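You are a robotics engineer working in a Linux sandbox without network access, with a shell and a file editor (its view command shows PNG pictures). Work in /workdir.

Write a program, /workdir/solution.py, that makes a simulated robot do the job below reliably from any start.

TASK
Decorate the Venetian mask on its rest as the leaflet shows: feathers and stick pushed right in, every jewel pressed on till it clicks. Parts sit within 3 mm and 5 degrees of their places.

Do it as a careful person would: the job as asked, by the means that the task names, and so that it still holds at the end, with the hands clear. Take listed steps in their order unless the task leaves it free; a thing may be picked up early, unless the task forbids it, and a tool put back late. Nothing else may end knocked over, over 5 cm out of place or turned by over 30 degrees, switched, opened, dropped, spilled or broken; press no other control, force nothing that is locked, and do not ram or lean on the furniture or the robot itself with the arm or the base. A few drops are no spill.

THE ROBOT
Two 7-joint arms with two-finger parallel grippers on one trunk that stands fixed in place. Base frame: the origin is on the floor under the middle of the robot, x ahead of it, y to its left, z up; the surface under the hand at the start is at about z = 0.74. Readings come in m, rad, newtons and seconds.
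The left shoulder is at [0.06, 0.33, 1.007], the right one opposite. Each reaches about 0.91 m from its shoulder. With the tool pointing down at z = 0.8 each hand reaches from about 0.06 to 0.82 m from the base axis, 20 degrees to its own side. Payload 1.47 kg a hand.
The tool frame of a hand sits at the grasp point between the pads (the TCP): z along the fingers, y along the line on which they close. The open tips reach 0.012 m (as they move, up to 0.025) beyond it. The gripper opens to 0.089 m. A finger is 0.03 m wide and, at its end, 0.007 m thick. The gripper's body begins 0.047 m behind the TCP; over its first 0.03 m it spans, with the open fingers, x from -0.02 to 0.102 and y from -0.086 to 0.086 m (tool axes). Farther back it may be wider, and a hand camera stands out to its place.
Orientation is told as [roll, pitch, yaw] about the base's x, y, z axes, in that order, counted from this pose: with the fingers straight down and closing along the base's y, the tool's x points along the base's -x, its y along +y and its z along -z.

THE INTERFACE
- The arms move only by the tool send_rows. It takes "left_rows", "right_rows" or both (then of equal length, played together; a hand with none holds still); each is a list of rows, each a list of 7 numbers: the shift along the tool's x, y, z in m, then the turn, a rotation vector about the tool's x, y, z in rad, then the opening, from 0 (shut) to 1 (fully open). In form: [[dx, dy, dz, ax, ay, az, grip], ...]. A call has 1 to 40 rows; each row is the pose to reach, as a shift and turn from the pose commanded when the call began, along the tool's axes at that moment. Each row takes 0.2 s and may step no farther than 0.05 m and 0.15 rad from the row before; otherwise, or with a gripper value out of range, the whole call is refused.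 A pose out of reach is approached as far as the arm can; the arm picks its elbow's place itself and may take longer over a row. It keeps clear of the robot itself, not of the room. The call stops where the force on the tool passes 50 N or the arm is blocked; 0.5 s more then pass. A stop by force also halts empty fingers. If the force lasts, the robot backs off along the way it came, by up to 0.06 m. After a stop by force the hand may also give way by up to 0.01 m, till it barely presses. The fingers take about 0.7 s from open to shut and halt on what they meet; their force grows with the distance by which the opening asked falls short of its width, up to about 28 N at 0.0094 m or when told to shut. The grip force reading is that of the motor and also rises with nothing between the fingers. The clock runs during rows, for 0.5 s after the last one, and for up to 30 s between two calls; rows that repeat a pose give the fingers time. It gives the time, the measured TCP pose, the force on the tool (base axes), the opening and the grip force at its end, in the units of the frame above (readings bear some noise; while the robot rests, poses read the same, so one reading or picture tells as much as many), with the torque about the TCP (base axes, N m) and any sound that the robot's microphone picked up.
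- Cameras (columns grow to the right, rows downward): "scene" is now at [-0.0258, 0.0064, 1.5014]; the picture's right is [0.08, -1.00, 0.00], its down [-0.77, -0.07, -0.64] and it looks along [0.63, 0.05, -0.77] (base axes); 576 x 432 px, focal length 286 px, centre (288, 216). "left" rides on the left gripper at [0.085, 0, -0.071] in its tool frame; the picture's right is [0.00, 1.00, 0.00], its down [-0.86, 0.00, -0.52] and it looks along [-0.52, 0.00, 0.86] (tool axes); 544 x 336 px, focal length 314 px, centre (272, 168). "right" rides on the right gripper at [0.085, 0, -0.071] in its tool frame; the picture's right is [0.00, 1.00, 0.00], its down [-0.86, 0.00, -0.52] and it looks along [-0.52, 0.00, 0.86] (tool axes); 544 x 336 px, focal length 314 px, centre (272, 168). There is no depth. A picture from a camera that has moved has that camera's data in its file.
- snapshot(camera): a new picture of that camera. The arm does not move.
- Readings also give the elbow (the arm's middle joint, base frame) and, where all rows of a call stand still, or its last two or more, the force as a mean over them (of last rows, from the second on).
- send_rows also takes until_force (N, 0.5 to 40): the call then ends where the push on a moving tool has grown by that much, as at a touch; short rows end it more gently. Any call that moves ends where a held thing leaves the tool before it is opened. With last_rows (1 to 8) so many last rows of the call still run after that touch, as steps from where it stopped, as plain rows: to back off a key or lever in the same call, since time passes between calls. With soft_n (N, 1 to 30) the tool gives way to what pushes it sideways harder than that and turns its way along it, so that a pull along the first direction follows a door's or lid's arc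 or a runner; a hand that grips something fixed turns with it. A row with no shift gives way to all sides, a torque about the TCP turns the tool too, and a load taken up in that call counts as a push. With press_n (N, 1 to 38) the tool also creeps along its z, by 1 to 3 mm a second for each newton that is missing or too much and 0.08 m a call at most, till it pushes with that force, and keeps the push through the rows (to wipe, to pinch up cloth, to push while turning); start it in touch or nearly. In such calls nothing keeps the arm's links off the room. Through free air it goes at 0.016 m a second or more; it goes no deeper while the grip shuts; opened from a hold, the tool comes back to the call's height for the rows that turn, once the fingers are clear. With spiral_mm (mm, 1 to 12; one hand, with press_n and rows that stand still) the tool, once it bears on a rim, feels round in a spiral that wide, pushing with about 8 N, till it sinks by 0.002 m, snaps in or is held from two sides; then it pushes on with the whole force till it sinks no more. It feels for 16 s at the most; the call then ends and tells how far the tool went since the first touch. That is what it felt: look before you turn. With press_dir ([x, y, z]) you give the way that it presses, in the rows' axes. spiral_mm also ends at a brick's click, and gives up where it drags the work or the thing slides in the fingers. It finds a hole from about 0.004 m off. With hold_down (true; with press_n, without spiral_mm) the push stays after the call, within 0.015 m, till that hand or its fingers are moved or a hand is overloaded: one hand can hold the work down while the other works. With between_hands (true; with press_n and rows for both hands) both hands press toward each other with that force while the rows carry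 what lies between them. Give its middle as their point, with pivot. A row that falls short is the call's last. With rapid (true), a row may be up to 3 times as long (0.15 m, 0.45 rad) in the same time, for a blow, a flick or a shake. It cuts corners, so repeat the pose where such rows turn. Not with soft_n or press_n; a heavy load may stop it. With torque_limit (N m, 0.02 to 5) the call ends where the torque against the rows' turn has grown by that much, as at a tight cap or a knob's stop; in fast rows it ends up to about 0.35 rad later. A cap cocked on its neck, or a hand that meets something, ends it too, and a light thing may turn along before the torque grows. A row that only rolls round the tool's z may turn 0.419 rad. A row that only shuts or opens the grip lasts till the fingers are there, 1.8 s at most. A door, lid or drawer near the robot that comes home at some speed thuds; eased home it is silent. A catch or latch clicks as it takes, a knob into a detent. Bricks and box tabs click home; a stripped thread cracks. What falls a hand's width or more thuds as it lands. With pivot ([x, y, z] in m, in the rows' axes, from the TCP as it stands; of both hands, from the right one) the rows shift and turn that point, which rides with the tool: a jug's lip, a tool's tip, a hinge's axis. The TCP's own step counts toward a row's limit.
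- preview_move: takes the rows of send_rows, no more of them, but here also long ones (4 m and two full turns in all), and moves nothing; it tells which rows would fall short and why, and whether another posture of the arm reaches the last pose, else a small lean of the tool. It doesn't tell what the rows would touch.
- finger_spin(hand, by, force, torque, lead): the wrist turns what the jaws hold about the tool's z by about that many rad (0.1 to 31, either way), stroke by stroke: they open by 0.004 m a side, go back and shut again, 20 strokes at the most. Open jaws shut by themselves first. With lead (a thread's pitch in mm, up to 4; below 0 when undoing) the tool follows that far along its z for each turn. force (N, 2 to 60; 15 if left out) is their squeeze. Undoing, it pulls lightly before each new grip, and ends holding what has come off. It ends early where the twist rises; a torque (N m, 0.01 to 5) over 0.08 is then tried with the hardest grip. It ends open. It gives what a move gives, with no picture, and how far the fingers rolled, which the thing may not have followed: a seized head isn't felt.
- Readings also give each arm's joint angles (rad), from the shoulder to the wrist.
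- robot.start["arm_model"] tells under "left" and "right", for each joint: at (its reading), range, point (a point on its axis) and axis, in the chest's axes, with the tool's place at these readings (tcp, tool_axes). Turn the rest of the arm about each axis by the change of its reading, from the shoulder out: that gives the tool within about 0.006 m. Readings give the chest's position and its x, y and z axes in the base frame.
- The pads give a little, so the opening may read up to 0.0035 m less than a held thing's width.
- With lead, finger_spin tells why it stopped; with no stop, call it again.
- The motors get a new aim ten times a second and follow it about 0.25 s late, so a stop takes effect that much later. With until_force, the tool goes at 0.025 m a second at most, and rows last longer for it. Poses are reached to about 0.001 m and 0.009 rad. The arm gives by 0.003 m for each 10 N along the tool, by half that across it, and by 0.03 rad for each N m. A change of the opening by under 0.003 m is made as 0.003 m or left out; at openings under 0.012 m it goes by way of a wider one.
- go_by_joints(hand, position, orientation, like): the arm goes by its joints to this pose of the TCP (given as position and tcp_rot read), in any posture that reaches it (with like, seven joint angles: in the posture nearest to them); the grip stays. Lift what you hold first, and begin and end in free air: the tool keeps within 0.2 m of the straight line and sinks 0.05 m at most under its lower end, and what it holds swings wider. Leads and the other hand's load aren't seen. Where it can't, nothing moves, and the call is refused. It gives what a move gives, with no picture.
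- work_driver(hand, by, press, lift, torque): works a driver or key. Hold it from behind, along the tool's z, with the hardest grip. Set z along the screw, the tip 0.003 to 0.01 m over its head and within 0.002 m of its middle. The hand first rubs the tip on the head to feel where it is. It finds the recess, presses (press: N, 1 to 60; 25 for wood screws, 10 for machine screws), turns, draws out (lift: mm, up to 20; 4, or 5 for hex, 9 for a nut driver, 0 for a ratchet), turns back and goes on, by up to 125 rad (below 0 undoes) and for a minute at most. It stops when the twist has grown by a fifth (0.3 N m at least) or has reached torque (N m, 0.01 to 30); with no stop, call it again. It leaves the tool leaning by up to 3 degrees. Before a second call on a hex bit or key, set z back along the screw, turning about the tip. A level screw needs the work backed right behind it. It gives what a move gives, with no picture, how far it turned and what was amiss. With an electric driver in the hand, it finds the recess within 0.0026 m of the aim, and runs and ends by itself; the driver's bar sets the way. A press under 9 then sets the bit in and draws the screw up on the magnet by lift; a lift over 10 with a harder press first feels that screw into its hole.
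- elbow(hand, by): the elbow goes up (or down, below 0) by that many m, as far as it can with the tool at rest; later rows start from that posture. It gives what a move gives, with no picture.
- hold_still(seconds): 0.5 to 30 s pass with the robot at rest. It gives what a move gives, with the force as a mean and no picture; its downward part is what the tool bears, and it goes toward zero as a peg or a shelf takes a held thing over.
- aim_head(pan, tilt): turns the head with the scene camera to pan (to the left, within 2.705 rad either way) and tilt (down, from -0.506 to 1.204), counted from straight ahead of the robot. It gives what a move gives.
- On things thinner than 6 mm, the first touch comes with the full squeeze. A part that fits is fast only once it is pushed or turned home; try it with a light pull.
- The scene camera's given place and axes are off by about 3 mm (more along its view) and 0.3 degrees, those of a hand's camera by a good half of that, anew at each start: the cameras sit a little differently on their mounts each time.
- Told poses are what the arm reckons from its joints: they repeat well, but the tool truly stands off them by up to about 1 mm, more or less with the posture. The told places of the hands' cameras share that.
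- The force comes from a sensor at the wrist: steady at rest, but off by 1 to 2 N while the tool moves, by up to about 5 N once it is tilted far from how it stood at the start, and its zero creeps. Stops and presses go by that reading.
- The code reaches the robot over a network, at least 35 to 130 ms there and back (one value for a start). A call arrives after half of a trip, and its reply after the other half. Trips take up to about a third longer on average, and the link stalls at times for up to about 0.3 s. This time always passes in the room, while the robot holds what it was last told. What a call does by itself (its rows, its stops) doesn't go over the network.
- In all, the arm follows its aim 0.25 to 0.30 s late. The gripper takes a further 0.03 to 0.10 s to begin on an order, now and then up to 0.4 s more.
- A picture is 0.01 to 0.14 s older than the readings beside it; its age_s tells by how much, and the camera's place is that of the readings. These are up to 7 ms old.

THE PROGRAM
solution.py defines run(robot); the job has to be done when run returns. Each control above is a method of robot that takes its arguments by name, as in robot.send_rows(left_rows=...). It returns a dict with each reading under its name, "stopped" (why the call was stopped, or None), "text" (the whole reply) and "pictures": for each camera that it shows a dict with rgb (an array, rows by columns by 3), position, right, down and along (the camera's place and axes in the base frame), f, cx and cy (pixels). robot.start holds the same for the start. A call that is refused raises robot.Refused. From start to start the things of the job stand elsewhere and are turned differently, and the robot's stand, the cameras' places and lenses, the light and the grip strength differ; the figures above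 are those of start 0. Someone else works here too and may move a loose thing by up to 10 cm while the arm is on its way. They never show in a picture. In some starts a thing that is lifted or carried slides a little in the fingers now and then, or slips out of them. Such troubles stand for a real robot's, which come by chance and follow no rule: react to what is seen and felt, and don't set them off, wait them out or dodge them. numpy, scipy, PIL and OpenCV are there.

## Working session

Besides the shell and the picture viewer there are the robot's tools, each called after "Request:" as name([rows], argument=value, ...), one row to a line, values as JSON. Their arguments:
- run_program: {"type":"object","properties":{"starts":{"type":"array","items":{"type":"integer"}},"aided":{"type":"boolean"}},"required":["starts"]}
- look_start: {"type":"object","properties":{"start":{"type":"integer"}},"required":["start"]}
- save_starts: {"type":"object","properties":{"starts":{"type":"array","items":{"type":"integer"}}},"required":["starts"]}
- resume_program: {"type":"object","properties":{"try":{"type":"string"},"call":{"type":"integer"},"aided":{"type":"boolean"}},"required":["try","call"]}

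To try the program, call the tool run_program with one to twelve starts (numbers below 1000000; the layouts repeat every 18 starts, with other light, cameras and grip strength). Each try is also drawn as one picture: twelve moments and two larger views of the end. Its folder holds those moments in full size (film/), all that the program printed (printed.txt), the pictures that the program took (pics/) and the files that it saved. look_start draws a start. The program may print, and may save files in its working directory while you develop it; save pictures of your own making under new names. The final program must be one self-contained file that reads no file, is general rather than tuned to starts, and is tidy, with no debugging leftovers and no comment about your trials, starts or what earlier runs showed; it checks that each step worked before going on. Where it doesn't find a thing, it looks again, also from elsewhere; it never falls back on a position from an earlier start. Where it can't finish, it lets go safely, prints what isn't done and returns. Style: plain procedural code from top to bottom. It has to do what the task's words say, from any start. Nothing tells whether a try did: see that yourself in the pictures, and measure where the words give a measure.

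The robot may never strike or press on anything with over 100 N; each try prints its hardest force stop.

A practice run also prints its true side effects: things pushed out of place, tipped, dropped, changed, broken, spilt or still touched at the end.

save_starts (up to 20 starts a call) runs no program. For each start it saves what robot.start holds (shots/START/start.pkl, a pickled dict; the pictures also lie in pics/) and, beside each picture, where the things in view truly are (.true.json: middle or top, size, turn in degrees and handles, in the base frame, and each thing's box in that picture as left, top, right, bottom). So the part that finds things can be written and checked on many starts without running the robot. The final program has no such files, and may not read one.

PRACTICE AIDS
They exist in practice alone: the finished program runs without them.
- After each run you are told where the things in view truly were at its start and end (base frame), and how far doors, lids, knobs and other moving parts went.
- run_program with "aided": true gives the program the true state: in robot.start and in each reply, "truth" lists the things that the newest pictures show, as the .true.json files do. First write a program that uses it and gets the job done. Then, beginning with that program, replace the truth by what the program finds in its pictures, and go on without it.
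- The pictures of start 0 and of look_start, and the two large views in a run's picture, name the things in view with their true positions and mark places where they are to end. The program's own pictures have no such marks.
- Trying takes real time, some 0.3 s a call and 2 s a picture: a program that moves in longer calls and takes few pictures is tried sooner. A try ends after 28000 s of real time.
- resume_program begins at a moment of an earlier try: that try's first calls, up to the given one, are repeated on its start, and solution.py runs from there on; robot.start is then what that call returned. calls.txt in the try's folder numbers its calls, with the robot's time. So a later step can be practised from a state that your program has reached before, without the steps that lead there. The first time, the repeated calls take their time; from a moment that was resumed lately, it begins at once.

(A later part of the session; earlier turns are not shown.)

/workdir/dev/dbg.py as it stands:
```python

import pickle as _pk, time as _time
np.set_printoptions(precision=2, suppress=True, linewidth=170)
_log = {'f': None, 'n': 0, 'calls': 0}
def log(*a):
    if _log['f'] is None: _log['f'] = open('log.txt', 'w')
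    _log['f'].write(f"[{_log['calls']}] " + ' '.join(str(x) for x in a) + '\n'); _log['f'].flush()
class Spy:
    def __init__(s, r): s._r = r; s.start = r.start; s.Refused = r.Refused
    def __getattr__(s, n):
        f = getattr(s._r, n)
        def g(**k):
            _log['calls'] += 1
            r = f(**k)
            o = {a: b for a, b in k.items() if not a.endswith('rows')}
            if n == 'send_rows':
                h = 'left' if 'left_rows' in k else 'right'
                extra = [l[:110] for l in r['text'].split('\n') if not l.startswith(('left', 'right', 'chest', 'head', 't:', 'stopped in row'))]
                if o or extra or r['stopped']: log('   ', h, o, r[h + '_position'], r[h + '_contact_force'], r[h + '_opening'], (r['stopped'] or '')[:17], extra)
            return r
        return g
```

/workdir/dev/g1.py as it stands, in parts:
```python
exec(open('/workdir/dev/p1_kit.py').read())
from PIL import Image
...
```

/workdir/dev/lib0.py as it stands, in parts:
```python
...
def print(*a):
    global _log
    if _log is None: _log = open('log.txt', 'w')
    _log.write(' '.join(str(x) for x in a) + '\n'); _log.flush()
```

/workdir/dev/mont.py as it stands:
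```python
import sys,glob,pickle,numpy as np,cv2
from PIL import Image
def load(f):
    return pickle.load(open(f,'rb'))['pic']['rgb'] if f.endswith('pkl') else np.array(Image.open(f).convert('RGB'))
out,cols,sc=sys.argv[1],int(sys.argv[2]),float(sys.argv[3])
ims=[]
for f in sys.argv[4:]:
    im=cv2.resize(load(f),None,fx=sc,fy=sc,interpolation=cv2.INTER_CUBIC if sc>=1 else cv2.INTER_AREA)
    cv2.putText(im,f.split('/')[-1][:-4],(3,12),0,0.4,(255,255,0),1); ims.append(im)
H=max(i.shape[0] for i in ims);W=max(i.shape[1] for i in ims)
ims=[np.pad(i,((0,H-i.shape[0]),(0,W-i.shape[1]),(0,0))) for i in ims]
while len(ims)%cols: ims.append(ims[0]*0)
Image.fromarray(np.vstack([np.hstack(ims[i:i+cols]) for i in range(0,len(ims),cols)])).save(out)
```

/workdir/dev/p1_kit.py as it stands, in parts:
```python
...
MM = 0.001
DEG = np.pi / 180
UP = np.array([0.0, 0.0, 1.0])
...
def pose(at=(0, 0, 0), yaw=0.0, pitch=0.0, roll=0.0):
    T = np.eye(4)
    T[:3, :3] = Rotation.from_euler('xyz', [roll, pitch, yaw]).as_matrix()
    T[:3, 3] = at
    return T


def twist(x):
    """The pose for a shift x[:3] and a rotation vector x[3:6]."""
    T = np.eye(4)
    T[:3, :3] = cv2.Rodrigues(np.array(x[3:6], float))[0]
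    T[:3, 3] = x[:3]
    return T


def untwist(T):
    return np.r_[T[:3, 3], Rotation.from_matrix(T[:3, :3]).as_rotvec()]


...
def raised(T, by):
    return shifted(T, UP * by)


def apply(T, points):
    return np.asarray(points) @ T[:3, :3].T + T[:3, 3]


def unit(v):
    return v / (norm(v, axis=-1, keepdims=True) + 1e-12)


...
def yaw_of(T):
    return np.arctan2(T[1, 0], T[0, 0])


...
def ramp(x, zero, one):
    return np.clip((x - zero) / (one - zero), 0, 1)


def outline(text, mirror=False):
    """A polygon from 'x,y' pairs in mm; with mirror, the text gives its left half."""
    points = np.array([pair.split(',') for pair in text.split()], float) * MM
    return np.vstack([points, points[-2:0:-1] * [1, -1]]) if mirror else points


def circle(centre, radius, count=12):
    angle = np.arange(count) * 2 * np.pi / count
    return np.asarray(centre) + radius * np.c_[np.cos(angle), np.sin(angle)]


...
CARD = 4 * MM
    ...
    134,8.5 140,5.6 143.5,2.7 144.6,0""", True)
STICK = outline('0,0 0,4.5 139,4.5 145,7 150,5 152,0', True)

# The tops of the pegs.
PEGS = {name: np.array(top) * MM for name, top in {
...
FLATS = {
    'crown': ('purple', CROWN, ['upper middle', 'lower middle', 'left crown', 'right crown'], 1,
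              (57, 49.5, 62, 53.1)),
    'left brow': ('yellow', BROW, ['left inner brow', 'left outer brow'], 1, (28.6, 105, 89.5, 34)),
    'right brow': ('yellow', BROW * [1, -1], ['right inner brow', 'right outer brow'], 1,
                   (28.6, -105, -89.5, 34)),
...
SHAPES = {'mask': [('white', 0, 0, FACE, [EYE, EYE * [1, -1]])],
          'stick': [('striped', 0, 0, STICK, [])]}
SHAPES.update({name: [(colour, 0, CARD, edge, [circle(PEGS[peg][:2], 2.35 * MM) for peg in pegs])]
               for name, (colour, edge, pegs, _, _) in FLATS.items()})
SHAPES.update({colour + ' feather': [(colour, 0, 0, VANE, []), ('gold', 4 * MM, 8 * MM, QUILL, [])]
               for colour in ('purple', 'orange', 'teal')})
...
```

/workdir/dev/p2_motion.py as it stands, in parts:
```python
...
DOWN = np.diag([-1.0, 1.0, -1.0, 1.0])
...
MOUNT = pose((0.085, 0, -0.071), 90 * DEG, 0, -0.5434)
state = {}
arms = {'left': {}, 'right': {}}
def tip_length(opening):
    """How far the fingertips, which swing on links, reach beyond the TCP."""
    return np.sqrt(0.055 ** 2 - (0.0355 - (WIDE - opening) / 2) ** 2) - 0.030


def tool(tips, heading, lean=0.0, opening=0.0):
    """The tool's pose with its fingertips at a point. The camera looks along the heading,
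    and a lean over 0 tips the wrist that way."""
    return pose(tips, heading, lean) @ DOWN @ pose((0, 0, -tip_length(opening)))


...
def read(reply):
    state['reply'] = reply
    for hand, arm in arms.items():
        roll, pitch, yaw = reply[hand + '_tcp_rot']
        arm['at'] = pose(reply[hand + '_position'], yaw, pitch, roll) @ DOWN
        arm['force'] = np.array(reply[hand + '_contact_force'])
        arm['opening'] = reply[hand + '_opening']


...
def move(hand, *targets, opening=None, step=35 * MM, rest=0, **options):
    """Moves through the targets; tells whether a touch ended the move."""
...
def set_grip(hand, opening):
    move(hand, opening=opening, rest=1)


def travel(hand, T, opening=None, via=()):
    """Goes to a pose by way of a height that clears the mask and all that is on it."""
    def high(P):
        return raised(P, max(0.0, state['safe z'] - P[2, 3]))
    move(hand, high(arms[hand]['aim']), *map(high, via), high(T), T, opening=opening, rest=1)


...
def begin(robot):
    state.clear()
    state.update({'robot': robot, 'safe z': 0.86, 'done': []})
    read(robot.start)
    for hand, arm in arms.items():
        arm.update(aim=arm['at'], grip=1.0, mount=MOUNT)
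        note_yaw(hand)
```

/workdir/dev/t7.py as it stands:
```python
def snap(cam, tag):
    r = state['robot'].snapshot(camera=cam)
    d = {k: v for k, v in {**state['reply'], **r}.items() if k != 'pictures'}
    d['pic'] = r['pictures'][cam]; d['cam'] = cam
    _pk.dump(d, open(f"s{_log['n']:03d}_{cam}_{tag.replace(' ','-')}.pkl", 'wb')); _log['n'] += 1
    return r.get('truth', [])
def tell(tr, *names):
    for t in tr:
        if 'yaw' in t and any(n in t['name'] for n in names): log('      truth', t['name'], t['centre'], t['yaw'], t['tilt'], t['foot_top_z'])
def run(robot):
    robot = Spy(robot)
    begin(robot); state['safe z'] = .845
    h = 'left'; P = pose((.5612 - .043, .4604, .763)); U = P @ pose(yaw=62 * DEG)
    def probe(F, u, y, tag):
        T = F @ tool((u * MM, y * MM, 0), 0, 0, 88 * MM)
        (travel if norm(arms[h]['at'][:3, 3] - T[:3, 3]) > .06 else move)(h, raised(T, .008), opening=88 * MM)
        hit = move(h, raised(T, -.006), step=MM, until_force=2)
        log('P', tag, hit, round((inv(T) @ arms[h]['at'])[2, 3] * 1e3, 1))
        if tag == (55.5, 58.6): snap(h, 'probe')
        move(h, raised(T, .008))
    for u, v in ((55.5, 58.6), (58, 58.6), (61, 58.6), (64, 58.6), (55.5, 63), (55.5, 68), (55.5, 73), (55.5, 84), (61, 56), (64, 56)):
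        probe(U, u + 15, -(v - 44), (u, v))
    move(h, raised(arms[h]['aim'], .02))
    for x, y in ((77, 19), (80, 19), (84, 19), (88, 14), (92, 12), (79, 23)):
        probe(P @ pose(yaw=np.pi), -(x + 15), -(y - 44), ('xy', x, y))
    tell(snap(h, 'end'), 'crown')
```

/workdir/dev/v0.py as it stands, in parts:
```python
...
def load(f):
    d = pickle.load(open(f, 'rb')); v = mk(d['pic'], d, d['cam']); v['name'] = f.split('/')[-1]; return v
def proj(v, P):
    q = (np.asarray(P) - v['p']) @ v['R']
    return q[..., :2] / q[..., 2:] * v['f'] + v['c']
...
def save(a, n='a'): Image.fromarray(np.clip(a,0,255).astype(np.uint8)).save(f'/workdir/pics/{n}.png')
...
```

Request:
resume_program(try="011_start0", call=86, aided=true)

```text
start 0: the program ran to its end; ended at 235 s after 51 calls; force stops 0; side effects: none; picture: runs/013_start0/film.png
truly, at the start (base frame, m): lilac crown middle [0.563, 0.46, 0.761], turned -90.0 degrees; pink petal middle [0.566, 0.328, 0.761], turned -90.0 degrees; left yellow brow middle [0.444, 0.465, 0.761], turned -90.0 degrees; left pink frill middle [0.466, 0.335, 0.761], turned -90.0 degrees; right yellow brow middle [0.428, -0.205, 0.761], turned -90.0 degrees; right pink frill middle [0.426, -0.075, 0.761], turned -90.0 degrees; purple feather middle [0.606, -0.148, 0.765], turned -180.0 degrees; orange feather middle [0.552, -0.205, 0.765], turned -180.0 degrees; teal feather middle [0.498, -0.148, 0.765], turned -180.0 degrees; gold stick middle [0.333, -0.181, 0.765], turned -180.0 degrees; red jewel middle [0.363, 0.192, 0.758], turned -90.0 degrees; card mask middle [0.477, 0.13, 0.774], turned -90.0 degrees; mask work board middle [0.458, 0.13, 0.758], turned -90.0 degrees; mask leaflet middle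 [0.784, 0.237, 0.873], turned -93.0 degrees
truly, at the end (base frame, m): lilac crown middle [0.562, 0.46, 0.761], turned -90.0 degrees; pink petal middle [0.565, 0.328, 0.761], turned -90.0 degrees; left yellow brow middle [0.443, 0.465, 0.761], turned -90.0 degrees; left pink frill middle [0.465, 0.335, 0.761], turned -90.0 degrees; right yellow brow middle [0.427, -0.205, 0.761], turned -90.0 degrees; right pink frill middle [0.425, -0.075, 0.761], turned -90.0 degrees; purple feather middle [0.576, 0.208, 0.764], turned -56.0 degrees; orange feather middle [0.601, 0.13, 0.764], turned -90.0 degrees; teal feather middle [0.576, 0.051, 0.764], turned -126.0 degrees; gold stick middle [0.371, -0.004, 0.762], turned 122.0 degrees; red jewel middle [0.362, 0.192, 0.758], turned -90.0 degrees; blue jewel middle [0.362, 0.282, 0.757], turned -90.0 degrees; card mask middle [0.476, 0.13, 0.774], turned -90.0 degrees; mask work board middle [0.457, 0.13, 0.758], turned -90.0 degrees; mask leaflet middle [0.789, 0.237, 0.873], turned -92.0 degrees
```

```bash
cd /workdir && D=$(ls -d runs/* | tail -1); cat $D/log.txt | grep -v until_force; rm -f pics/a.png; python3 dev/mont.py pics/a.png 1 1.6 $D/s000*
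```

```text
[2] P (55.5, 58.6) False 6.1
[6] P (58, 58.6) False 5.6
[9] P (61, 58.6) False 5.3
[12] P (64, 58.6) False 5.7
[15] P (55.5, 63) False 5.5
[18] P (55.5, 68) False 5.9
[21] P (55.5, 73) False 5.7
[24] P (55.5, 84) False 6.3
[27] P (61, 56) False 5.3
[30] P (64, 56) False 6.3
[34] P ('xy', 77, 19) False 6.5
[37] P ('xy', 80, 19) False 5.7
[40] P ('xy', 84, 19) False 6.0
[43] P ('xy', 88, 14) False 6.0
[46] P ('xy', 92, 12) False 6.5
[49] P ('xy', 79, 23) False 6.6
[51]       truth lilac crown [0.562, 0.46, 0.761] -90.0 0 [0.759, 0.763]
```

View /workdir/pics/a.png

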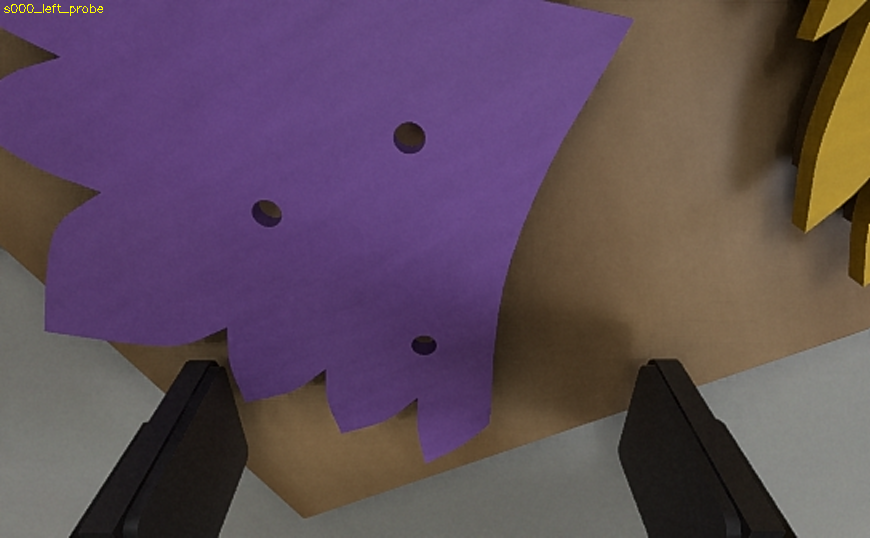

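```bash
cd /workdir && python3 - <<'E'
s=open('dev/t7.py').read()
a=s.index("    for u, v in")
open('dev/t7.py','w').write(s[:a]+'''    for u, v in ((55.5, -1), (55.5, -2.5), (55.5, -4), (55.5, -6), (55.5, -9), (64, -1), (64, -3), (40, -3), (40,-6)):
        probe(U, u + 15, -(v + 44), (u, v))
    G = tool((57 * MM, 49.5 * MM, -4.5 * MM), 62 * DEG, 0, 53 * MM)
    move(h, raised(P @ G, .012), opening=70 * MM, rest=2)
    move(h, P @ G, step=MM, until_force=2); snap(h, 'down')
    set_grip(h, 47 * MM); log(arms[h]['opening'], arms[h]['force'], state['reply'][h + '_grasp_force']); tell(snap(h, 'grip'), 'crown')
    move(h, raised(P @ G, .04), step=10 * MM)
    tell(snap(h, 'end'), 'crown')
''')
E
cat dev/p1_kit.py dev/p2_motion.py dev/dbg.py dev/t7.py > solution.py
```

```text
(no output)
```

Request:
resume_program(try="011_start0", call=86, aided=true)

```text
start 0: the program ran to its end; ended at 198 s after 34 calls; force stops 0; side effects: none; picture: runs/014_start0/film.png
truly, at the start (base frame, m): lilac crown middle [0.563, 0.46, 0.761], turned -90.0 degrees; pink petal middle [0.566, 0.328, 0.761], turned -90.0 degrees; left yellow brow middle [0.444, 0.465, 0.761], turned -90.0 degrees; left pink frill middle [0.466, 0.335, 0.761], turned -90.0 degrees; right yellow brow middle [0.428, -0.205, 0.761], turned -90.0 degrees; right pink frill middle [0.426, -0.075, 0.761], turned -90.0 degrees; purple feather middle [0.606, -0.148, 0.765], turned -180.0 degrees; orange feather middle [0.552, -0.205, 0.765], turned -180.0 degrees; teal feather middle [0.498, -0.148, 0.765], turned -180.0 degrees; gold stick middle [0.333, -0.181, 0.765], turned -180.0 degrees; red jewel middle [0.363, 0.192, 0.758], turned -90.0 degrees; card mask middle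 [0.477, 0.13, 0.774], turned -90.0 degrees; mask work board middle [0.458, 0.13, 0.758], turned -90.0 degrees; mask leaflet middle [0.784, 0.237, 0.873], turned -93.0 degrees
truly, at the end (base frame, m): lilac crown middle [0.561, 0.46, 0.761], turned -90.0 degrees; pink petal middle [0.565, 0.328, 0.761], turned -90.0 degrees; left yellow brow middle [0.443, 0.465, 0.761], turned -90.0 degrees; left pink frill middle [0.465, 0.335, 0.761], turned -90.0 degrees; right yellow brow middle [0.427, -0.205, 0.761], turned -90.0 degrees; right pink frill middle [0.425, -0.075, 0.761], turned -90.0 degrees; purple feather middle [0.576, 0.208, 0.764], turned -56.0 degrees; orange feather middle [0.601, 0.13, 0.764], turned -90.0 degrees; teal feather middle [0.576, 0.05, 0.764], turned -126.0 degrees; gold stick middle [0.371, -0.004, 0.762], turned 122.0 degrees; red jewel middle [0.362, 0.192, 0.758], turned -90.0 degrees; blue jewel middle [0.362, 0.282, 0.757], turned -90.0 degrees; card mask middle [0.476, 0.13, 0.774], turned -90.0 degrees; mask work board middle [0.457, 0.13, 0.758], turned -90.0 degrees; mask leaflet middle [0.789, 0.237, 0.873], turned -92.0 degrees
```

```bash
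cd /workdir && D=$(ls -d runs/* | tail -1); cat $D/log.txt | grep -v "until_force.*0.088"; rm -f pics/a.png; python3 dev/mont.py pics/a.png 3 1 $D/s00*
```

```text
[2] P (55.5, -1) False 6.0
[5] P (55.5, -2.5) False 5.8
[8] P (55.5, -4) False 5.6
[11] P (55.5, -6) False 5.8
[14] P (55.5, -9) False 5.6
[17] P (64, -1) False 6.3
[20] P (64, -3) False 5.4
[23] P (40, -3) True 2.4
[26] P (40, -6) True 2.4
[29]     left {'until_force': 2} [0.5755, 0.5098, 0.7814] [-0.1, -0.1, -0.1] 0.0699  []
[31] 0.0474 [-0.7 -0.3  6.6] 0.4
[32]       truth lilac crown [0.561, 0.46, 0.761] -90.0 0 [0.759, 0.763]
[34]       truth lilac crown [0.561, 0.46, 0.761] -90.0 0 [0.759, 0.763]
```

View /workdir/pics/a.png

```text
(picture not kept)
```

```bash
cd /workdir && python3 - <<'E'
s=open('dev/t7.py').read()
a=s.index("    def probe")
open('dev/t7.py','w').write(s[:a]+'''    C = pose(yaw=180 * DEG, pitch=25 * DEG, roll=20 * DEG) @ DOWN
    corner = min(([sx * .015, sy * .007, tip_length(0)] for sx in (1, -1) for sy in (1, -1)), key=lambda c: apply(C, c)[2])
    C = C @ pose(-np.array(corner))
    travel(h, P @ pose((.04, .015, .02)) @ C, 0); out = []
    for x, y in ((35, 15), (75, 32), (71, 30), (65, 27), (62, 49), (57, 46), (50, 42), (50, 67), (44, 63), (38, 61), (38, 54), (31, 50), (26, 42), (20, 32), (10, 19), (0, 10), (-11, 0), (78, 13), (86, 9), (96, 0), (72,14), (75, -32), (65, -27), (57, -46), (44, -63), (31, -50), (78, -13)):
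        T = P @ pose((x * MM, y * MM, 0)) @ C
        move(h, raised(arms[h]['aim'], max(0, T[2, 3] + .006 - arms[h]['aim'][2, 3])), raised(T, .006), step=.01)
        move(h, raised(T, -.009), step=MM, until_force=2)
        log('P', x, y, round((arms[h]['at'][2, 3] - T[2, 3]) * 1e3, 1))
    move(h, raised(T, .03)); tell(snap(h, 'end'), 'crown')
''')
E
cat dev/p1_kit.py dev/p2_motion.py dev/dbg.py dev/t7.py > solution.py
```

```text
(no output)
```

Request:
resume_program(try="011_start0", call=86, aided=true)

```text
start 0: the program ran to its end; ended at 261 s after 57 calls; force stops 0; side effects: none; picture: runs/015_start0/film.png
truly, at the start (base frame, m): lilac crown middle [0.563, 0.46, 0.761], turned -90.0 degrees; pink petal middle [0.566, 0.328, 0.761], turned -90.0 degrees; left yellow brow middle [0.444, 0.465, 0.761], turned -90.0 degrees; left pink frill middle [0.466, 0.335, 0.761], turned -90.0 degrees; right yellow brow middle [0.428, -0.205, 0.761], turned -90.0 degrees; right pink frill middle [0.426, -0.075, 0.761], turned -90.0 degrees; purple feather middle [0.606, -0.148, 0.765], turned -180.0 degrees; orange feather middle [0.552, -0.205, 0.765], turned -180.0 degrees; teal feather middle [0.498, -0.148, 0.765], turned -180.0 degrees; gold stick middle [0.333, -0.181, 0.765], turned -180.0 degrees; red jewel middle [0.363, 0.192, 0.758], turned -90.0 degrees; card mask middle [0.477, 0.13, 0.774], turned -90.0 degrees; mask work board middle [0.458, 0.13, 0.758], turned -90.0 degrees; mask leaflet middle [0.784, 0.237, 0.873], turned -93.0 degrees
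truly, at the end (base frame, m): lilac crown middle [0.563, 0.46, 0.761], turned -90.0 degrees; pink petal middle [0.565, 0.328, 0.761], turned -90.0 degrees; left yellow brow middle [0.443, 0.465, 0.761], turned -90.0 degrees; left pink frill middle [0.465, 0.335, 0.761], turned -90.0 degrees; right yellow brow middle [0.427, -0.205, 0.761], turned -90.0 degrees; right pink frill middle [0.425, -0.075, 0.761], turned -90.0 degrees; purple feather middle [0.576, 0.208, 0.764], turned -55.0 degrees; orange feather middle [0.601, 0.13, 0.764], turned -90.0 degrees; teal feather middle [0.576, 0.05, 0.764], turned -126.0 degrees; gold stick middle [0.371, -0.004, 0.762], turned 122.0 degrees; red jewel middle [0.362, 0.192, 0.758], turned -90.0 degrees; blue jewel middle [0.362, 0.282, 0.757], turned -90.0 degrees; card mask middle [0.476, 0.13, 0.774], turned -90.0 degrees; mask work board middle [0.457, 0.13, 0.758], turned -90.0 degrees; mask leaflet middle [0.789, 0.237, 0.873], turned -92.0 degrees
```

```bash
cd /workdir && D=$(ls -d runs/* | tail -1); cat $D/log.txt | grep -v "until_force" | cut -d']' -f2- | tr '\n' ';'
```

```text
 P 35 15 -2.2; P 75 32 -2.5; P 71 30 -2.5; P 65 27 -2.4; P 62 49 -2.6; P 57 46 -2.4; P 50 42 -2.4; P 50 67 -2.2; P 44 63 -2.5; P 38 61 -2.4; P 38 54 -2.5; P 31 50 -2.1; P 26 42 -2.3; P 20 32 -2.2; P 10 19 -2.0; P 0 10 -1.8; P -11 0 -1.5; P 78 13 -2.7; P 86 9 -2.7; P 96 0 -2.5; P 72 14 -2.5; P 75 -32 -2.3; P 65 -27 -2.3; P 57 -46 -2.3; P 44 -63 -2.0; P 31 -50 -1.8; P 78 -13 -2.4;       truth lilac crown [0.563, 0.46, 0.761] -90.0 0 [0.759, 0.763];
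```

```bash
cd /workdir
cat > dev/jd.py <<'E'
import sys; sys.path.insert(0,'/workdir/dev')
from v0 import *
out=[]; J=[]
for D in sorted(glob.glob('/workdir/runs/007_*')):
    TR={}
    for f in sorted(glob.glob(D+'/s*.pkl')):
        for t in pickle.load(open(f,'rb')).get('truth',[]):
            if 'jewel' in t['name'] or 'stud' in t['name']: TR[t['name'],tuple(np.round(t['centre'],2))]=t
    for fa,fb in zip(sorted(glob.glob(D+'/*_ja.pkl')),sorted(glob.glob(D+'/*_jb.pkl'))):
        a,b=load(fa),load(fb)
        t=min(TR.values(),key=lambda t:np.linalg.norm(np.array(t['centre'][:2])-b['tp'][:2]))
        J.append((fa,fb,t))
        if t['tilt'] or 'pearl' in t['name'] or len(J)%5==0:
            im=[]
            for v in (a,b):
                u=proj(v,t['centre']); im.append(cv2.resize(cv2.getRectSubPix(v['rgb'],(64,64),tuple(map(float,u))),None,fx=3,fy=3,interpolation=cv2.INTER_CUBIC))
            im=np.hstack(im); cv2.putText(im,f"{D[-7:]} {t['name'][:6]} {t['tilt']} z{t['centre'][2]}",(2,12),0,.45,(255,255,255),1); out.append(im)
    pickle.dump(list(TR.values()),open(D+'/jewels.pk','wb'))
pickle.dump(J,open('/workdir/dev/jlist.pkl','wb')); print(len(J),len(out))
while len(out)%4: out.append(out[0]*0)
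save(np.vstack([np.hstack(out[i:i+4]) for i in range(0,len(out),4)]))
E
rm -f pics/a.png; python3 dev/jd.py
```

```text
37 17
```

View /workdir/pics/a.png

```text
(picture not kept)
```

```bash
cd /workdir && cat > dev/p3_vision.py <<'E'


# ---------------------------------------------------------------- pictures

# Hue and its spread in degrees, and the saturation from which a colour counts.
COLOURS = {'red': (356, 9, 0.5), 'pink': (336, 11, 0.35), 'purple': (272, 22, 0.25),
           'blue': (227, 16, 0.4), 'teal': (183, 17, 0.35), 'green': (135, 22, 0.35),
           'yellow': (48, 9, 0.65), 'gold': (41, 12, 0.65), 'orange': (25, 9, 0.68)}


def picture(camera):
    shot = state['robot'].snapshot(camera=camera)['pictures'][camera]
    view = {'camera': camera, 'f': shot['f'], 'middle': np.array([shot['cx'], shot['cy']]) - 0.5,
            'rgb': np.float32(shot['rgb'] * state['gains'][camera]),
            'clear': np.ones(shot['rgb'].shape[:2], np.float32)}
    if camera == 'scene':
        view['at'] = pose(shot['position'])
        view['at'][:3, :3] = np.c_[shot['right'], shot['down'], shot['along']]
        return view
    arm = arms[camera]
    view['tool'] = arm['at']
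    view['at'] = arm['at'] @ arm['mount']
    half, tip = arm['opening'] / 2, tip_length(arm['opening'])
    for side in (1, -1):
        for thick, low, high in ((7, 0, 11), (12, 10, 28), (22, 27, 50)):
            cover(view, apply(arm['at'], [(x * MM, side * (half + y * MM), tip - z * MM)
                                          for x in (-16, 16) for y in (0, thick)
                                          for z in (low, high)]))
    return view


def project(view, points):
    seen = apply(inv(view['at']), points)
    return seen[..., :2] / np.maximum(seen[..., 2:], 0.01) * view['f'] + view['middle']


def onto(view, pixels, z):
    """Where the rays through pixels meet a level."""
    flat = (np.asarray(pixels) - view['middle']) / view['f']
    rays = np.insert(flat, 2, 1, axis=-1) @ view['at'][:3, :3].T
    return view['at'][:3, 3] + rays * (z - view['at'][2, 3]) / np.minimum(rays[..., 2:], -0.05)


def sample(image, pixels):
    pixels = np.float32(np.clip(pixels, -9, 999))
    return cv2.remap(image, pixels[..., 0], pixels[..., 1], cv2.INTER_LINEAR)


def cover(view, points, convex=True):
    """Marks what lies behind these points as hidden."""
    corners = np.int32(np.round(project(view, points)))
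    corners = cv2.convexHull(corners) if convex else corners
    cv2.fillPoly(view['clear'], [corners], 0)
    cv2.polylines(view['clear'], [corners], True, 0, 5)


def cover_part(view, name, T):
    for _, top, thickness, edge, _ in SHAPES[name]:
        for z in (top, top - thickness):
            cover(view, apply(T, np.insert(edge, 2, z, axis=1)), False)


def likeness(view, colour):
    """How well each pixel fits a colour, from 0 to 1."""
    if 'hsv' not in view:
        soft = cv2.GaussianBlur(view['rgb'], (0, 0), 0.7)
        view['hsv'] = cv2.split(cv2.cvtColor(soft, cv2.COLOR_RGB2HSV))
    hue, saturation, value = view['hsv']
    if colour == 'white' and colour not in view:
        bright = np.percentile(value, 80)
        view[colour] = ramp(saturation, 0.28, 0.14) * ramp(value, 0.35 * bright, 0.6 * bright)
    if colour not in view:
        middle, spread, least = COLOURS[colour]
        off = abs((hue - middle + 180) % 360 - 180)
        view[colour] = (ramp(off, 1.4 * spread, 0.8 * spread) * ramp(value, 8, 20)
                        * ramp(saturation, least - 0.09, least + 0.09))
    return view[colour]


def plan_view(view, frame, extent, cell):
    """The pixels at which a level grid round a frame is seen; rows run along y, columns along x."""
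    x, y = (np.arange(-int(half / cell), int(half / cell) + 1) * cell for half in extent)
    grid = np.dstack([*np.meshgrid(x, y), np.zeros((len(y), len(x)))])
    return apply(frame, grid), project(view, apply(frame, grid))


# ---------------------------------------------------------------- finding parts by their outlines

def middle_of(name):
    points = np.vstack([layer[3] for layer in SHAPES[name]])
    middle = (points.min(0) + points.max(0)) / 2
    return np.r_[middle, 0], norm(points - middle, axis=1).max()


def search(view, name, frame, extent, cell, yaws):
    """Slides and turns a part's outline over a level area; gives the best score and pose."""
    middle, radius = middle_of(name)
    half = int(radius / cell) + 5
    grid, pixels = plan_view(view, frame, np.add(extent, half * cell), cell)
    clear = sample(view['clear'], pixels)
    maps = [sample(likeness(view, layer[0]), pixels) * clear + 0.15 * (1 - clear)
            for layer in SHAPES[name]]
    best = -1, frame
    for yaw in yaws:
        place = pose(yaw=yaw) @ pose(-middle)
        stamps = np.zeros((len(maps), 2 * half + 1, 2 * half + 1), np.float32)
        for stamp, (_, _, _, edge, holes) in zip(stamps, SHAPES[name]):
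            cv2.fillPoly(stamp, [np.int32(apply(place, np.insert(p, 2, 0, 1))[:, :2] / cell + half + 0.5)
                                 for p in [edge] + holes], 1)
        whole = stamps.max(0)
        ring = cv2.dilate(whole, np.ones((9, 9))) - whole
        scores = sum(cv2.matchTemplate(seen, stamp - 0.7 * ring * stamp.sum() / ring.sum(), cv2.TM_CCORR)
                     for seen, stamp in zip(maps, stamps)) / whole.sum()
        _, score, _, (column, row) = cv2.minMaxLoc(scores)
        if score > best[0]:
            best = score, pose(grid[row + half, column + half], yaw_of(frame)) @ place
    return best


def edge_points(polygon, is_hole):
    """Points along a polygon, and normals that point away from the material."""
    ends = np.roll(polygon, -1, axis=0)
    lengths = np.r_[0, np.cumsum(norm(ends - polygon, axis=1))]
    steps = np.arange(0.7 * MM, lengths[-1], 1.5 * MM)
    side = np.searchsorted(lengths, steps) - 1
    along = unit(ends - polygon)[side]
    sign = np.sign(cv2.contourArea(np.float32(polygon), True)) * (-1 if is_hole else 1)
    return polygon[side] + along * (steps - lengths[side])[:, None], sign * along[:, ::-1] * [1, -1]


def match_edges(view, name, T, reach):
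    """Looks across a part's outline for its edge. Gives a row for each point in sight: its place
    on the part, the pixel found, the direction across the edge and the edge's strength."""
    rows = []
    eye = apply(inv(T), view['at'][:3, 3])
    across = np.arange(-reach - 2.5, reach + 2.6, 0.5)
    soft = cv2.GaussianBlur(view['rgb'], (0, 0), 0.7)
    for colour, top, thickness, edge, holes in SHAPES[name]:
        for polygon in [edge] + holes:
            points, out = (np.insert(a, 2, 0, axis=1) for a in edge_points(polygon, polygon is not edge))
            points[:, 2] = top - thickness * (np.sum((eye - points) * out, axis=1) > 0)
            pixels = project(view, apply(T, points))
            along = unit(project(view, apply(T, points + np.cross(UP, out) * 1e-4)) - pixels)
            normals = along[:, ::-1] * [-1, 1]
            line = pixels[:, None] + normals[:, None] * across[:, None]
            like, rgb = sample(likeness(view, colour), line), sample(soft, line)
            change = norm(rgb[:, 2:] - rgb[:, :-2], axis=2)
            before, here, after = change[:, 3:-5], change[:, 4:-4], change[:, 5:-3]
            drop = ramp(like[:, :-10] - like[:, 10:], 0.1, 0.5) * (here >= before) * (here >= after)
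            best = np.arange(len(points)), np.argmax(here * drop, axis=1)
            bend = before[best] - 2 * here[best] + after[best]
            offset = across[5:-5][best[1]] + (before[best] - after[best]) / np.minimum(bend, -1e-3) / 4
            found = pixels + normals * np.clip(offset, -reach, reach)[:, None]
            in_sight = sample(view['clear'], line[:, len(across) // 2 - 4:len(across) // 2 + 5]).min(1) > 0.99
            rows.append(np.c_[points, found, normals, drop[best]][in_sight])
    return np.vstack(rows)


def misfit(view, T, rows):
    return np.sum((project(view, apply(T, rows[:, :3])) - rows[:, 3:5]) * rows[:, 5:7], axis=1)


def fit_outline(views, name, T, spread, reaches=(8, 4, 2), mount_spread=None):
    """Refines a part's pose on its edges; spread tells how far off its x, y, z and turns may be.
    With mount_spread the camera's place on the hand is refined too. Gives the pose, the share of
    the outline in sight that fits, and the length that fits."""
    middle = pose(middle_of(name)[0])
    scale = np.r_[0.3, spread, [] if mount_spread is None else mount_spread]
    cameras = [view['at'] for view in views]

    def place(x):
        if mount_spread is not None:
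            for view, camera in zip(views, cameras):
                view['at'] = camera @ twist((x * scale)[7:])
        return T @ middle @ twist((x * scale)[1:7]) @ inv(middle)

    def errors(x):
        P = place(x)
        return np.concatenate([misfit(v, P, rows) for v, rows in zip(views, matches)]) + x[0] * scale[0]

    x = np.zeros(len(scale))
    for reach in reaches:
        P = place(x)
        matches = [match_edges(view, name, P, reach) for view in views]
        strength = np.concatenate([rows[:, 7] for rows in matches])
        for width in (reach / 1.5, reach / 3, reach / 4):
            error = errors(x)
            slopes = np.array([errors(x + d) - error for d in np.eye(len(x)) * 0.01]) / 0.01
            weighted = slopes * strength / (1 + (error / width) ** 2) ** 2
            x = x - np.linalg.solve(weighted @ slopes.T + np.eye(len(x)), weighted @ error + x)
    fits = np.sum((abs(errors(x)) < 1.2) * (strength > 0.3))
    return place(x), fits / max(len(strength), 1), fits * 1.5 * MM


def spread(level, height, tilt, turn):
    return np.array([level * MM, level * MM, height * MM, tilt * DEG, tilt * DEG, turn * DEG])


def balance_white(view, T):
    """Sets a camera's colour gains by the mask's white card."""
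    spots = np.array([(x, y, 0) for x in range(-8, 30, 4) for y in range(-60, 61, 4)]) * MM
    pixels = project(view, apply(T, spots))[None]
    white = np.median(sample(view['rgb'], pixels)[sample(view['clear'], pixels) > 0.99], axis=0)
    state['gains'][view['camera']] *= np.clip(white.mean() / white, 0.7, 1.4)
E
python3 - <<'E'
s=open('dev/p1_kit.py').read()
a=s.index("STICK = outline"); b=s.index("# The tops of the pegs")
s=s[:a]+"""FERRULE = outline('0.5,4.5 25,4.5 25,-4.5 0.5,-4.5')
SHAFT = outline('25,4.5 138,4.5 138,-4.5 25,-4.5')
BALL = circle((145 * MM, 0), 7 * MM)

"""+s[b:]
a=s.index("          'stick': [('striped'"); b=s.index("SHAPES.update({colour + ")
s=s[:a]+"""          'stick': [('purple', 0, 0, SHAFT, []), ('gold', 3 * MM, 6 * MM, FERRULE, []),
                    ('gold', 0, 0, BALL, [])]}
SHAPES.update({name: [(flat[0], 0, CARD, flat[1], [])] for name, flat in FLATS.items()})
"""+s[b:]
open('dev/p1_kit.py','w').write(s)
s=open('dev/p2_motion.py').read()
s=s.replace("'done': []})","'done': [],\n                  'gains': {camera: np.ones(3) for camera in ('scene', 'left', 'right')}})")
open('dev/p2_motion.py','w').write(s)
E
cat > dev/off.py <<'E'
# offline harness: loads the solution's parts and replays pickled snapshots
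import glob, pickle, time, os
from PIL import Image
for _f in sorted(glob.glob('/workdir/dev/p[0-9]_*.py')): exec(compile(open(_f).read(), _f, 'exec'))
np.set_printoptions(precision=2, suppress=True, linewidth=170)
class Fake:
    def snapshot(s, camera): return {'pictures': {camera: s.d['pic']}}
def reset(f):
    r = Fake(); r.start = pickle.load(open(f, 'rb')); begin(r)
def V(f):
    d = pickle.load(open(f, 'rb')); state['robot'].d = d; read(d)
    if 'mount' in d:
        state['gains'][d['cam']] = d['gains']
        if d['cam'] != 'scene': arms[d['cam']]['mount'] = d['mount']
    v = picture(d['cam']); v['d'] = d; return v
def G(D, pat): return sorted(glob.glob(f'{D}/*{pat}*.pkl'))
def save(a, n='a'):
    if os.path.exists(f'/workdir/pics/{n}.png'): os.remove(f'/workdir/pics/{n}.png')
    Image.fromarray(np.clip(a, 0, 255).astype(np.uint8)).save(f'/workdir/pics/{n}.png')
def sheet(ims, cols, n='a'):
    H = max(i.shape[0] for i in ims); W = max(i.shape[1] for i in ims)
    ims = [np.pad(i, ((0, H - i.shape[0]), (0, W - i.shape[1]), (0, 0))) for i in ims]
    while len(ims) % cols: ims.append(ims[0] * 0)
    save(np.vstack([np.hstack(ims[i:i + cols]) for i in range(0, len(ims), cols)]), n)
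def draw(v, name, T, sc=1, im=None):
    if im is None: im = cv2.resize(np.clip(v['rgb'] * (.6 + .4 * v['clear'][..., None]) + 40 * (1 - v['clear'][..., None]), 0, 255).astype(np.uint8), None, fx=sc, fy=sc, interpolation=cv2.INTER_CUBIC)
    r = match_edges(v, name, T, 2); e = misfit(v, T, r)
    for p, ee, s in zip(project(v, apply(T, r[:, :3])), e, r[:, 7]):
        cv2.circle(im, tuple(np.int32(np.round((p + .5) * sc - .5))), 1 if sc > 1 else 0, (0, 255, 0) if abs(ee) < 1.2 and s > .3 else (255, 0, 0), -1)
    return im
def six(T): u = untwist(T); return np.r_[u[:3] * 1e3, u[3:] / DEG]
TRUE = {0:(.477,.13),1:(.427,-.07),2:(.527,-.02),3:(.527,-.07),4:(.477,.08),5:(.577,.03),6:(.527,.03),7:(.577,.03),8:(.527,.03),9:(.477,.08),10:(.577,-.07),11:(.527,-.07),12:(.527,-.02),13:(.477,.08),14:(.477,.08),15:(.477,-.02),16:(.427,-.07),17:(.527,.03)}
def trueM(D): return pose((*TRUE[int(D.split('start')[-1]) % 18], .777))
E
cat > dev/b1.py <<'E'
exec(open('/workdir/dev/off.py').read())
CAL={}
for D in sorted(glob.glob('/workdir/runs/007_*')):
    reset(G(D,'scene')[0]); M0=trueM(D); v=V(G(D,'scene')[0]); t=time.time()
    s,M=search(v,'mask',pose((.5,0,.777)),(.25,.35),4*MM,np.arange(-90,91,6)*DEG)
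    M,q,n=fit_outline([v],'mask',M,spread(10,2,.3,5),(3,2)); balance_white(v,M)
    print(D[-7:],round(s,2),six(inv(M0)@M),round(q,2),state['gains']['scene'],round(time.time()-t,1))
    for h in ('right','left'):
        v=V(G(D,h+'_cal')[0]); s,M1=search(v,'mask',M,(.02,.02),2*MM,np.arange(-6,7,2)*DEG); balance_white(v,M1)
        vs=[V(f) for f in G(D,h+'_cal')]; tv=V(G(D,h+'_touch')[0])
        M1[2,3]=arms[h]['at'][2,3]-tip_length(0); t=time.time()
        M2,q,n=fit_outline(vs,'mask',M1,spread(5,.1,.15,2),(12,8,4,2,2),spread(3,3,.4,.4))
        mt=inv(vs[0]['tool'])@vs[0]['at']
        print('  ',h,round(s,2),six(inv(M0)@M2),round(q,2),six(inv(MOUNT)@mt),state['gains'][h],round(time.time()-t,1))
        arms[h]['mount']=mt; CAL[D,h]=(mt,state['gains'][h].copy(),M2)
        print('      single',*[np.round(six(inv(M2)@fit_outline([v],'mask',M2,spread(2,2,.1,1),(4,2))[0])[[0,1,2,5]],1) for v in vs+[V(G(D,h+'_touch')[0])]])
        b=np.array([V(f)['at'][:3,3]-state['robot'].d['pic']['position'] for f in G(D,'_'+h+'_')]); arms[h]['mount']=MOUNT
        b=np.array([V(f)['at'][:3,3]-state['robot'].d['pic']['position'] for f in G(D,'_'+h+'_')])*1e3; print('      settle',b.std(0),abs(b-np.median(b,0)).max(0))
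pickle.dump(CAL,open('/workdir/dev/cal7.pkl','wb'))
E
python3 dev/b1.py
```

```text
start24 0.89 [ 1.92  1.19  0.08  0.03  0.01 -0.15] 0.71 [1.02 1.01 0.97] 0.0
   right 0.74 [ 0.26  0.09  0.02 -0.01  0.1   0.35] 0.94 [ 0.39 -0.04  1.59  0.21  0.22 -0.49] [1.03 1.01 0.96] 0.2
      single [ 0.   0.   0.1 -0.1] [-0.  -0.1 -0.   0. ] [-0.   0.1  0.2  0. ] [ 0.   0.1 -0.1 -0. ] [ 0.3  0.2 -0.  -0. ]
      settle [0.15 0.09 0.18] [0.27 0.25 0.3 ]
   left 0.74 [ 0.32  1.12  0.03  0.11 -0.03 -0.4 ] 0.94 [-0.22  1.62  2.05 -0.06 -0.26  0.37] [1.03 1.02 0.95] 0.1
      single [0.  0.  0.2 0. ] [-0.1  0.  -0.2  0. ] [-0.   0.1 -0.   0. ] [ 0.  -0.   0.1 -0. ] [-0.2 -0.2 -0.4 -0. ]
      settle [0.15 0.2  0.12] [0.33 0.48 0.23]
start31 0.88 [-0.29  0.01 -1.46 -0.04  0.1   0.13] 0.76 [1.07 0.99 0.95] 0.0
   right 0.75 [ 0.81 -0.35  0.02  0.    0.14  0.17] 0.94 [ 0.49  0.14  2.23  0.12  0.31 -0.41] [0.99 1.   1.01] 0.2
      single [ 0.2 -0.1  0.3 -0. ] [-0.  -0.1  0.1  0. ] [0.  0.1 0.1 0. ] [ 0.   0.1 -0.1 -0. ] [-0.   0.2 -0.1  0. ]
      settle [0.19 0.19 0.16] [0.43 0.42 0.26]
   left 0.73 [ 0.62 -0.07  0.43 -0.08 -0.01  0.09] 0.94 [-0.03  0.42  1.53 -0.14 -0.02  0.16] [1.01 0.99 1.  ] 0.2
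      single [-0.  -0.  -0.1 -0.1] [ 0.  -0.1 -0.   0. ] [-0.   0.2 -0.2 -0.1] [-0.  -0.   0.1  0. ] [-0.1  0.1 -0.2 -0.1]
      settle [0.19 0.16 0.1 ] [0.45 0.36 0.25]
start32 0.89 [-1.32  4.94  0.42  0.03  0.05 -0.46] 0.71 [1.01 1.02 0.97] 0.0
   right 0.79 [ 0.16  0.34 -0.08  0.    0.14  0.27] 0.94 [ 0.6  -0.36  2.18  0.04  0.1  -0.08] [0.96 1.   1.05] 0.2
      single [ 0.  -0.   0.1  0. ] [-0.  0. -0. -0.] [ 0.  -0.1 -0.   0. ] [ 0.  0. -0. -0.] [-0.4  0.1 -0.2 -0.1]
      settle [0.18 0.19 0.28] [0.36 0.36 0.8 ]
   left 0.73 [ 0.53  1.3  -0.58  0.06  0.24 -0.38] 0.94 [-1.65 -1.16  1.41  0.01 -0.1   0.58] [1.02 1.02 0.97] 0.2
      single [ 0.1 -0.   0.5  0.1] [0.1 0.2 0.2 0.1] [-0.   0.1 -0.  -0. ] [ 0.  -0.  -0.1 -0. ] [ 0.2 -0.2 -0.7 -0. ]
      settle [0.21 0.17 0.15] [0.37 0.38 0.29]
_start4 0.89 [ 2.11 -1.38 -1.26 -0.04  0.12  0.23] 0.71 [1.01 0.99 1.  ] 0.0
   right 0.76 [-0.01  0.   -0.28 -0.    0.03  0.7 ] 0.94 [-1.37 -0.78  0.81 -0.08  0.34 -0.48] [1.01 1.01 0.99] 0.1
      single [-0.   0.  -0.2 -0.1] [-0.  -0.1 -0.1  0. ] [-0.   0.1  0.   0. ] [-0.   0.1  0.1 -0. ] [-0.2  0.7 -0.1  0. ]
      settle [0.14 0.21 0.13] [0.31 0.37 0.27]
   left 0.74 [ 0.41 -0.62 -0.37 -0.09 -0.03 -0.8 ] 0.94 [-1.18 -1.28  0.53  0.12 -0.4   0.74] [1.02 1.01 0.97] 0.1
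      single [-0.  -0.1 -0.1 -0. ] [-0.1 -0.  -0.3  0. ] [-0.   0.1  0.1 -0. ] [-0.  -0.1  0.2 -0. ] [ 0.  -0.2 -0.2  0. ]
      settle [0.17 0.22 0.15] [0.43 0.48 0.29]
_start5 0.86 [-10.5   -0.03  -1.33  -0.03   0.01  -0.08] 0.92 [1.05 1.   0.95] 0.0
   right 0.74 [ 0.18  0.47  0.03  0.01  0.03 -0.02] 0.94 [ 0.88  0.07  1.94  0.02 -0.04 -0.06] [1.05 1.01 0.94] 0.1
      single [ 0.  -0.1  0.1 -0. ] [-0.1 -0.  -0.1 -0. ] [0.  0.1 0.1 0. ] [-0. -0. -0. -0.] [ 0.  -0.3 -0.2  0. ]
      settle [0.16 0.11 0.2 ] [0.37 0.25 0.41]
   left 0.73 [ 0.    0.49 -0.28  0.03  0.15 -0.4 ] 0.94 [-0.59  1.33  1.7  -0.01 -0.22  0.52] [1.04 1.01 0.96] 0.2
      single [ 0.1  0.1 -0.1  0. ] [-0.1  0.   0.   0.1] [ 0.1  0.1  0.1 -0. ] [-0.  -0.1  0.   0. ] [ 0.1 -0.1 -0.  -0. ]
      settle [0.17 0.22 0.18] [0.42 0.72 0.34]
_start7 0.87 [ 0.35 -4.28 -0.88 -0.03 -0.04 -0.02] 0.89 [1.04 1.01 0.96] 0.0
   right 0.74 [0.35 0.23 0.22 0.01 0.09 0.15] 0.93 [-1.21  0.38 -2.35  0.08 -0.04 -0.11] [1.03 1.01 0.96] 0.4
      single [ 0.   0.1 -0.  -0. ] [-0. -0.  0.  0.] [ 0.  -0.1  0.   0. ] [-0.  0.  0. -0.] [ 0.1 -0.  -0.1 -0. ]
      settle [0.11 0.16 0.14] [0.27 0.46 0.26]
   left 0.71 [ 0.12  0.09  0.12 -0.03  0.02 -0.2 ] 0.94 [ 1.09 -0.45 -3.69 -0.03 -0.13  0.03] [1.03 1.01 0.96] 0.2
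      single [-0.1 -0.2 -0.4  0.1] [ 0.1 -0.2  0.   0. ] [ 0.   0.   0.2 -0. ] [0.  0.1 0.  0. ] [-0.  -0.2 -0.2  0. ]
      settle [0.19 0.16 0.18] [0.61 0.44 0.44]
```

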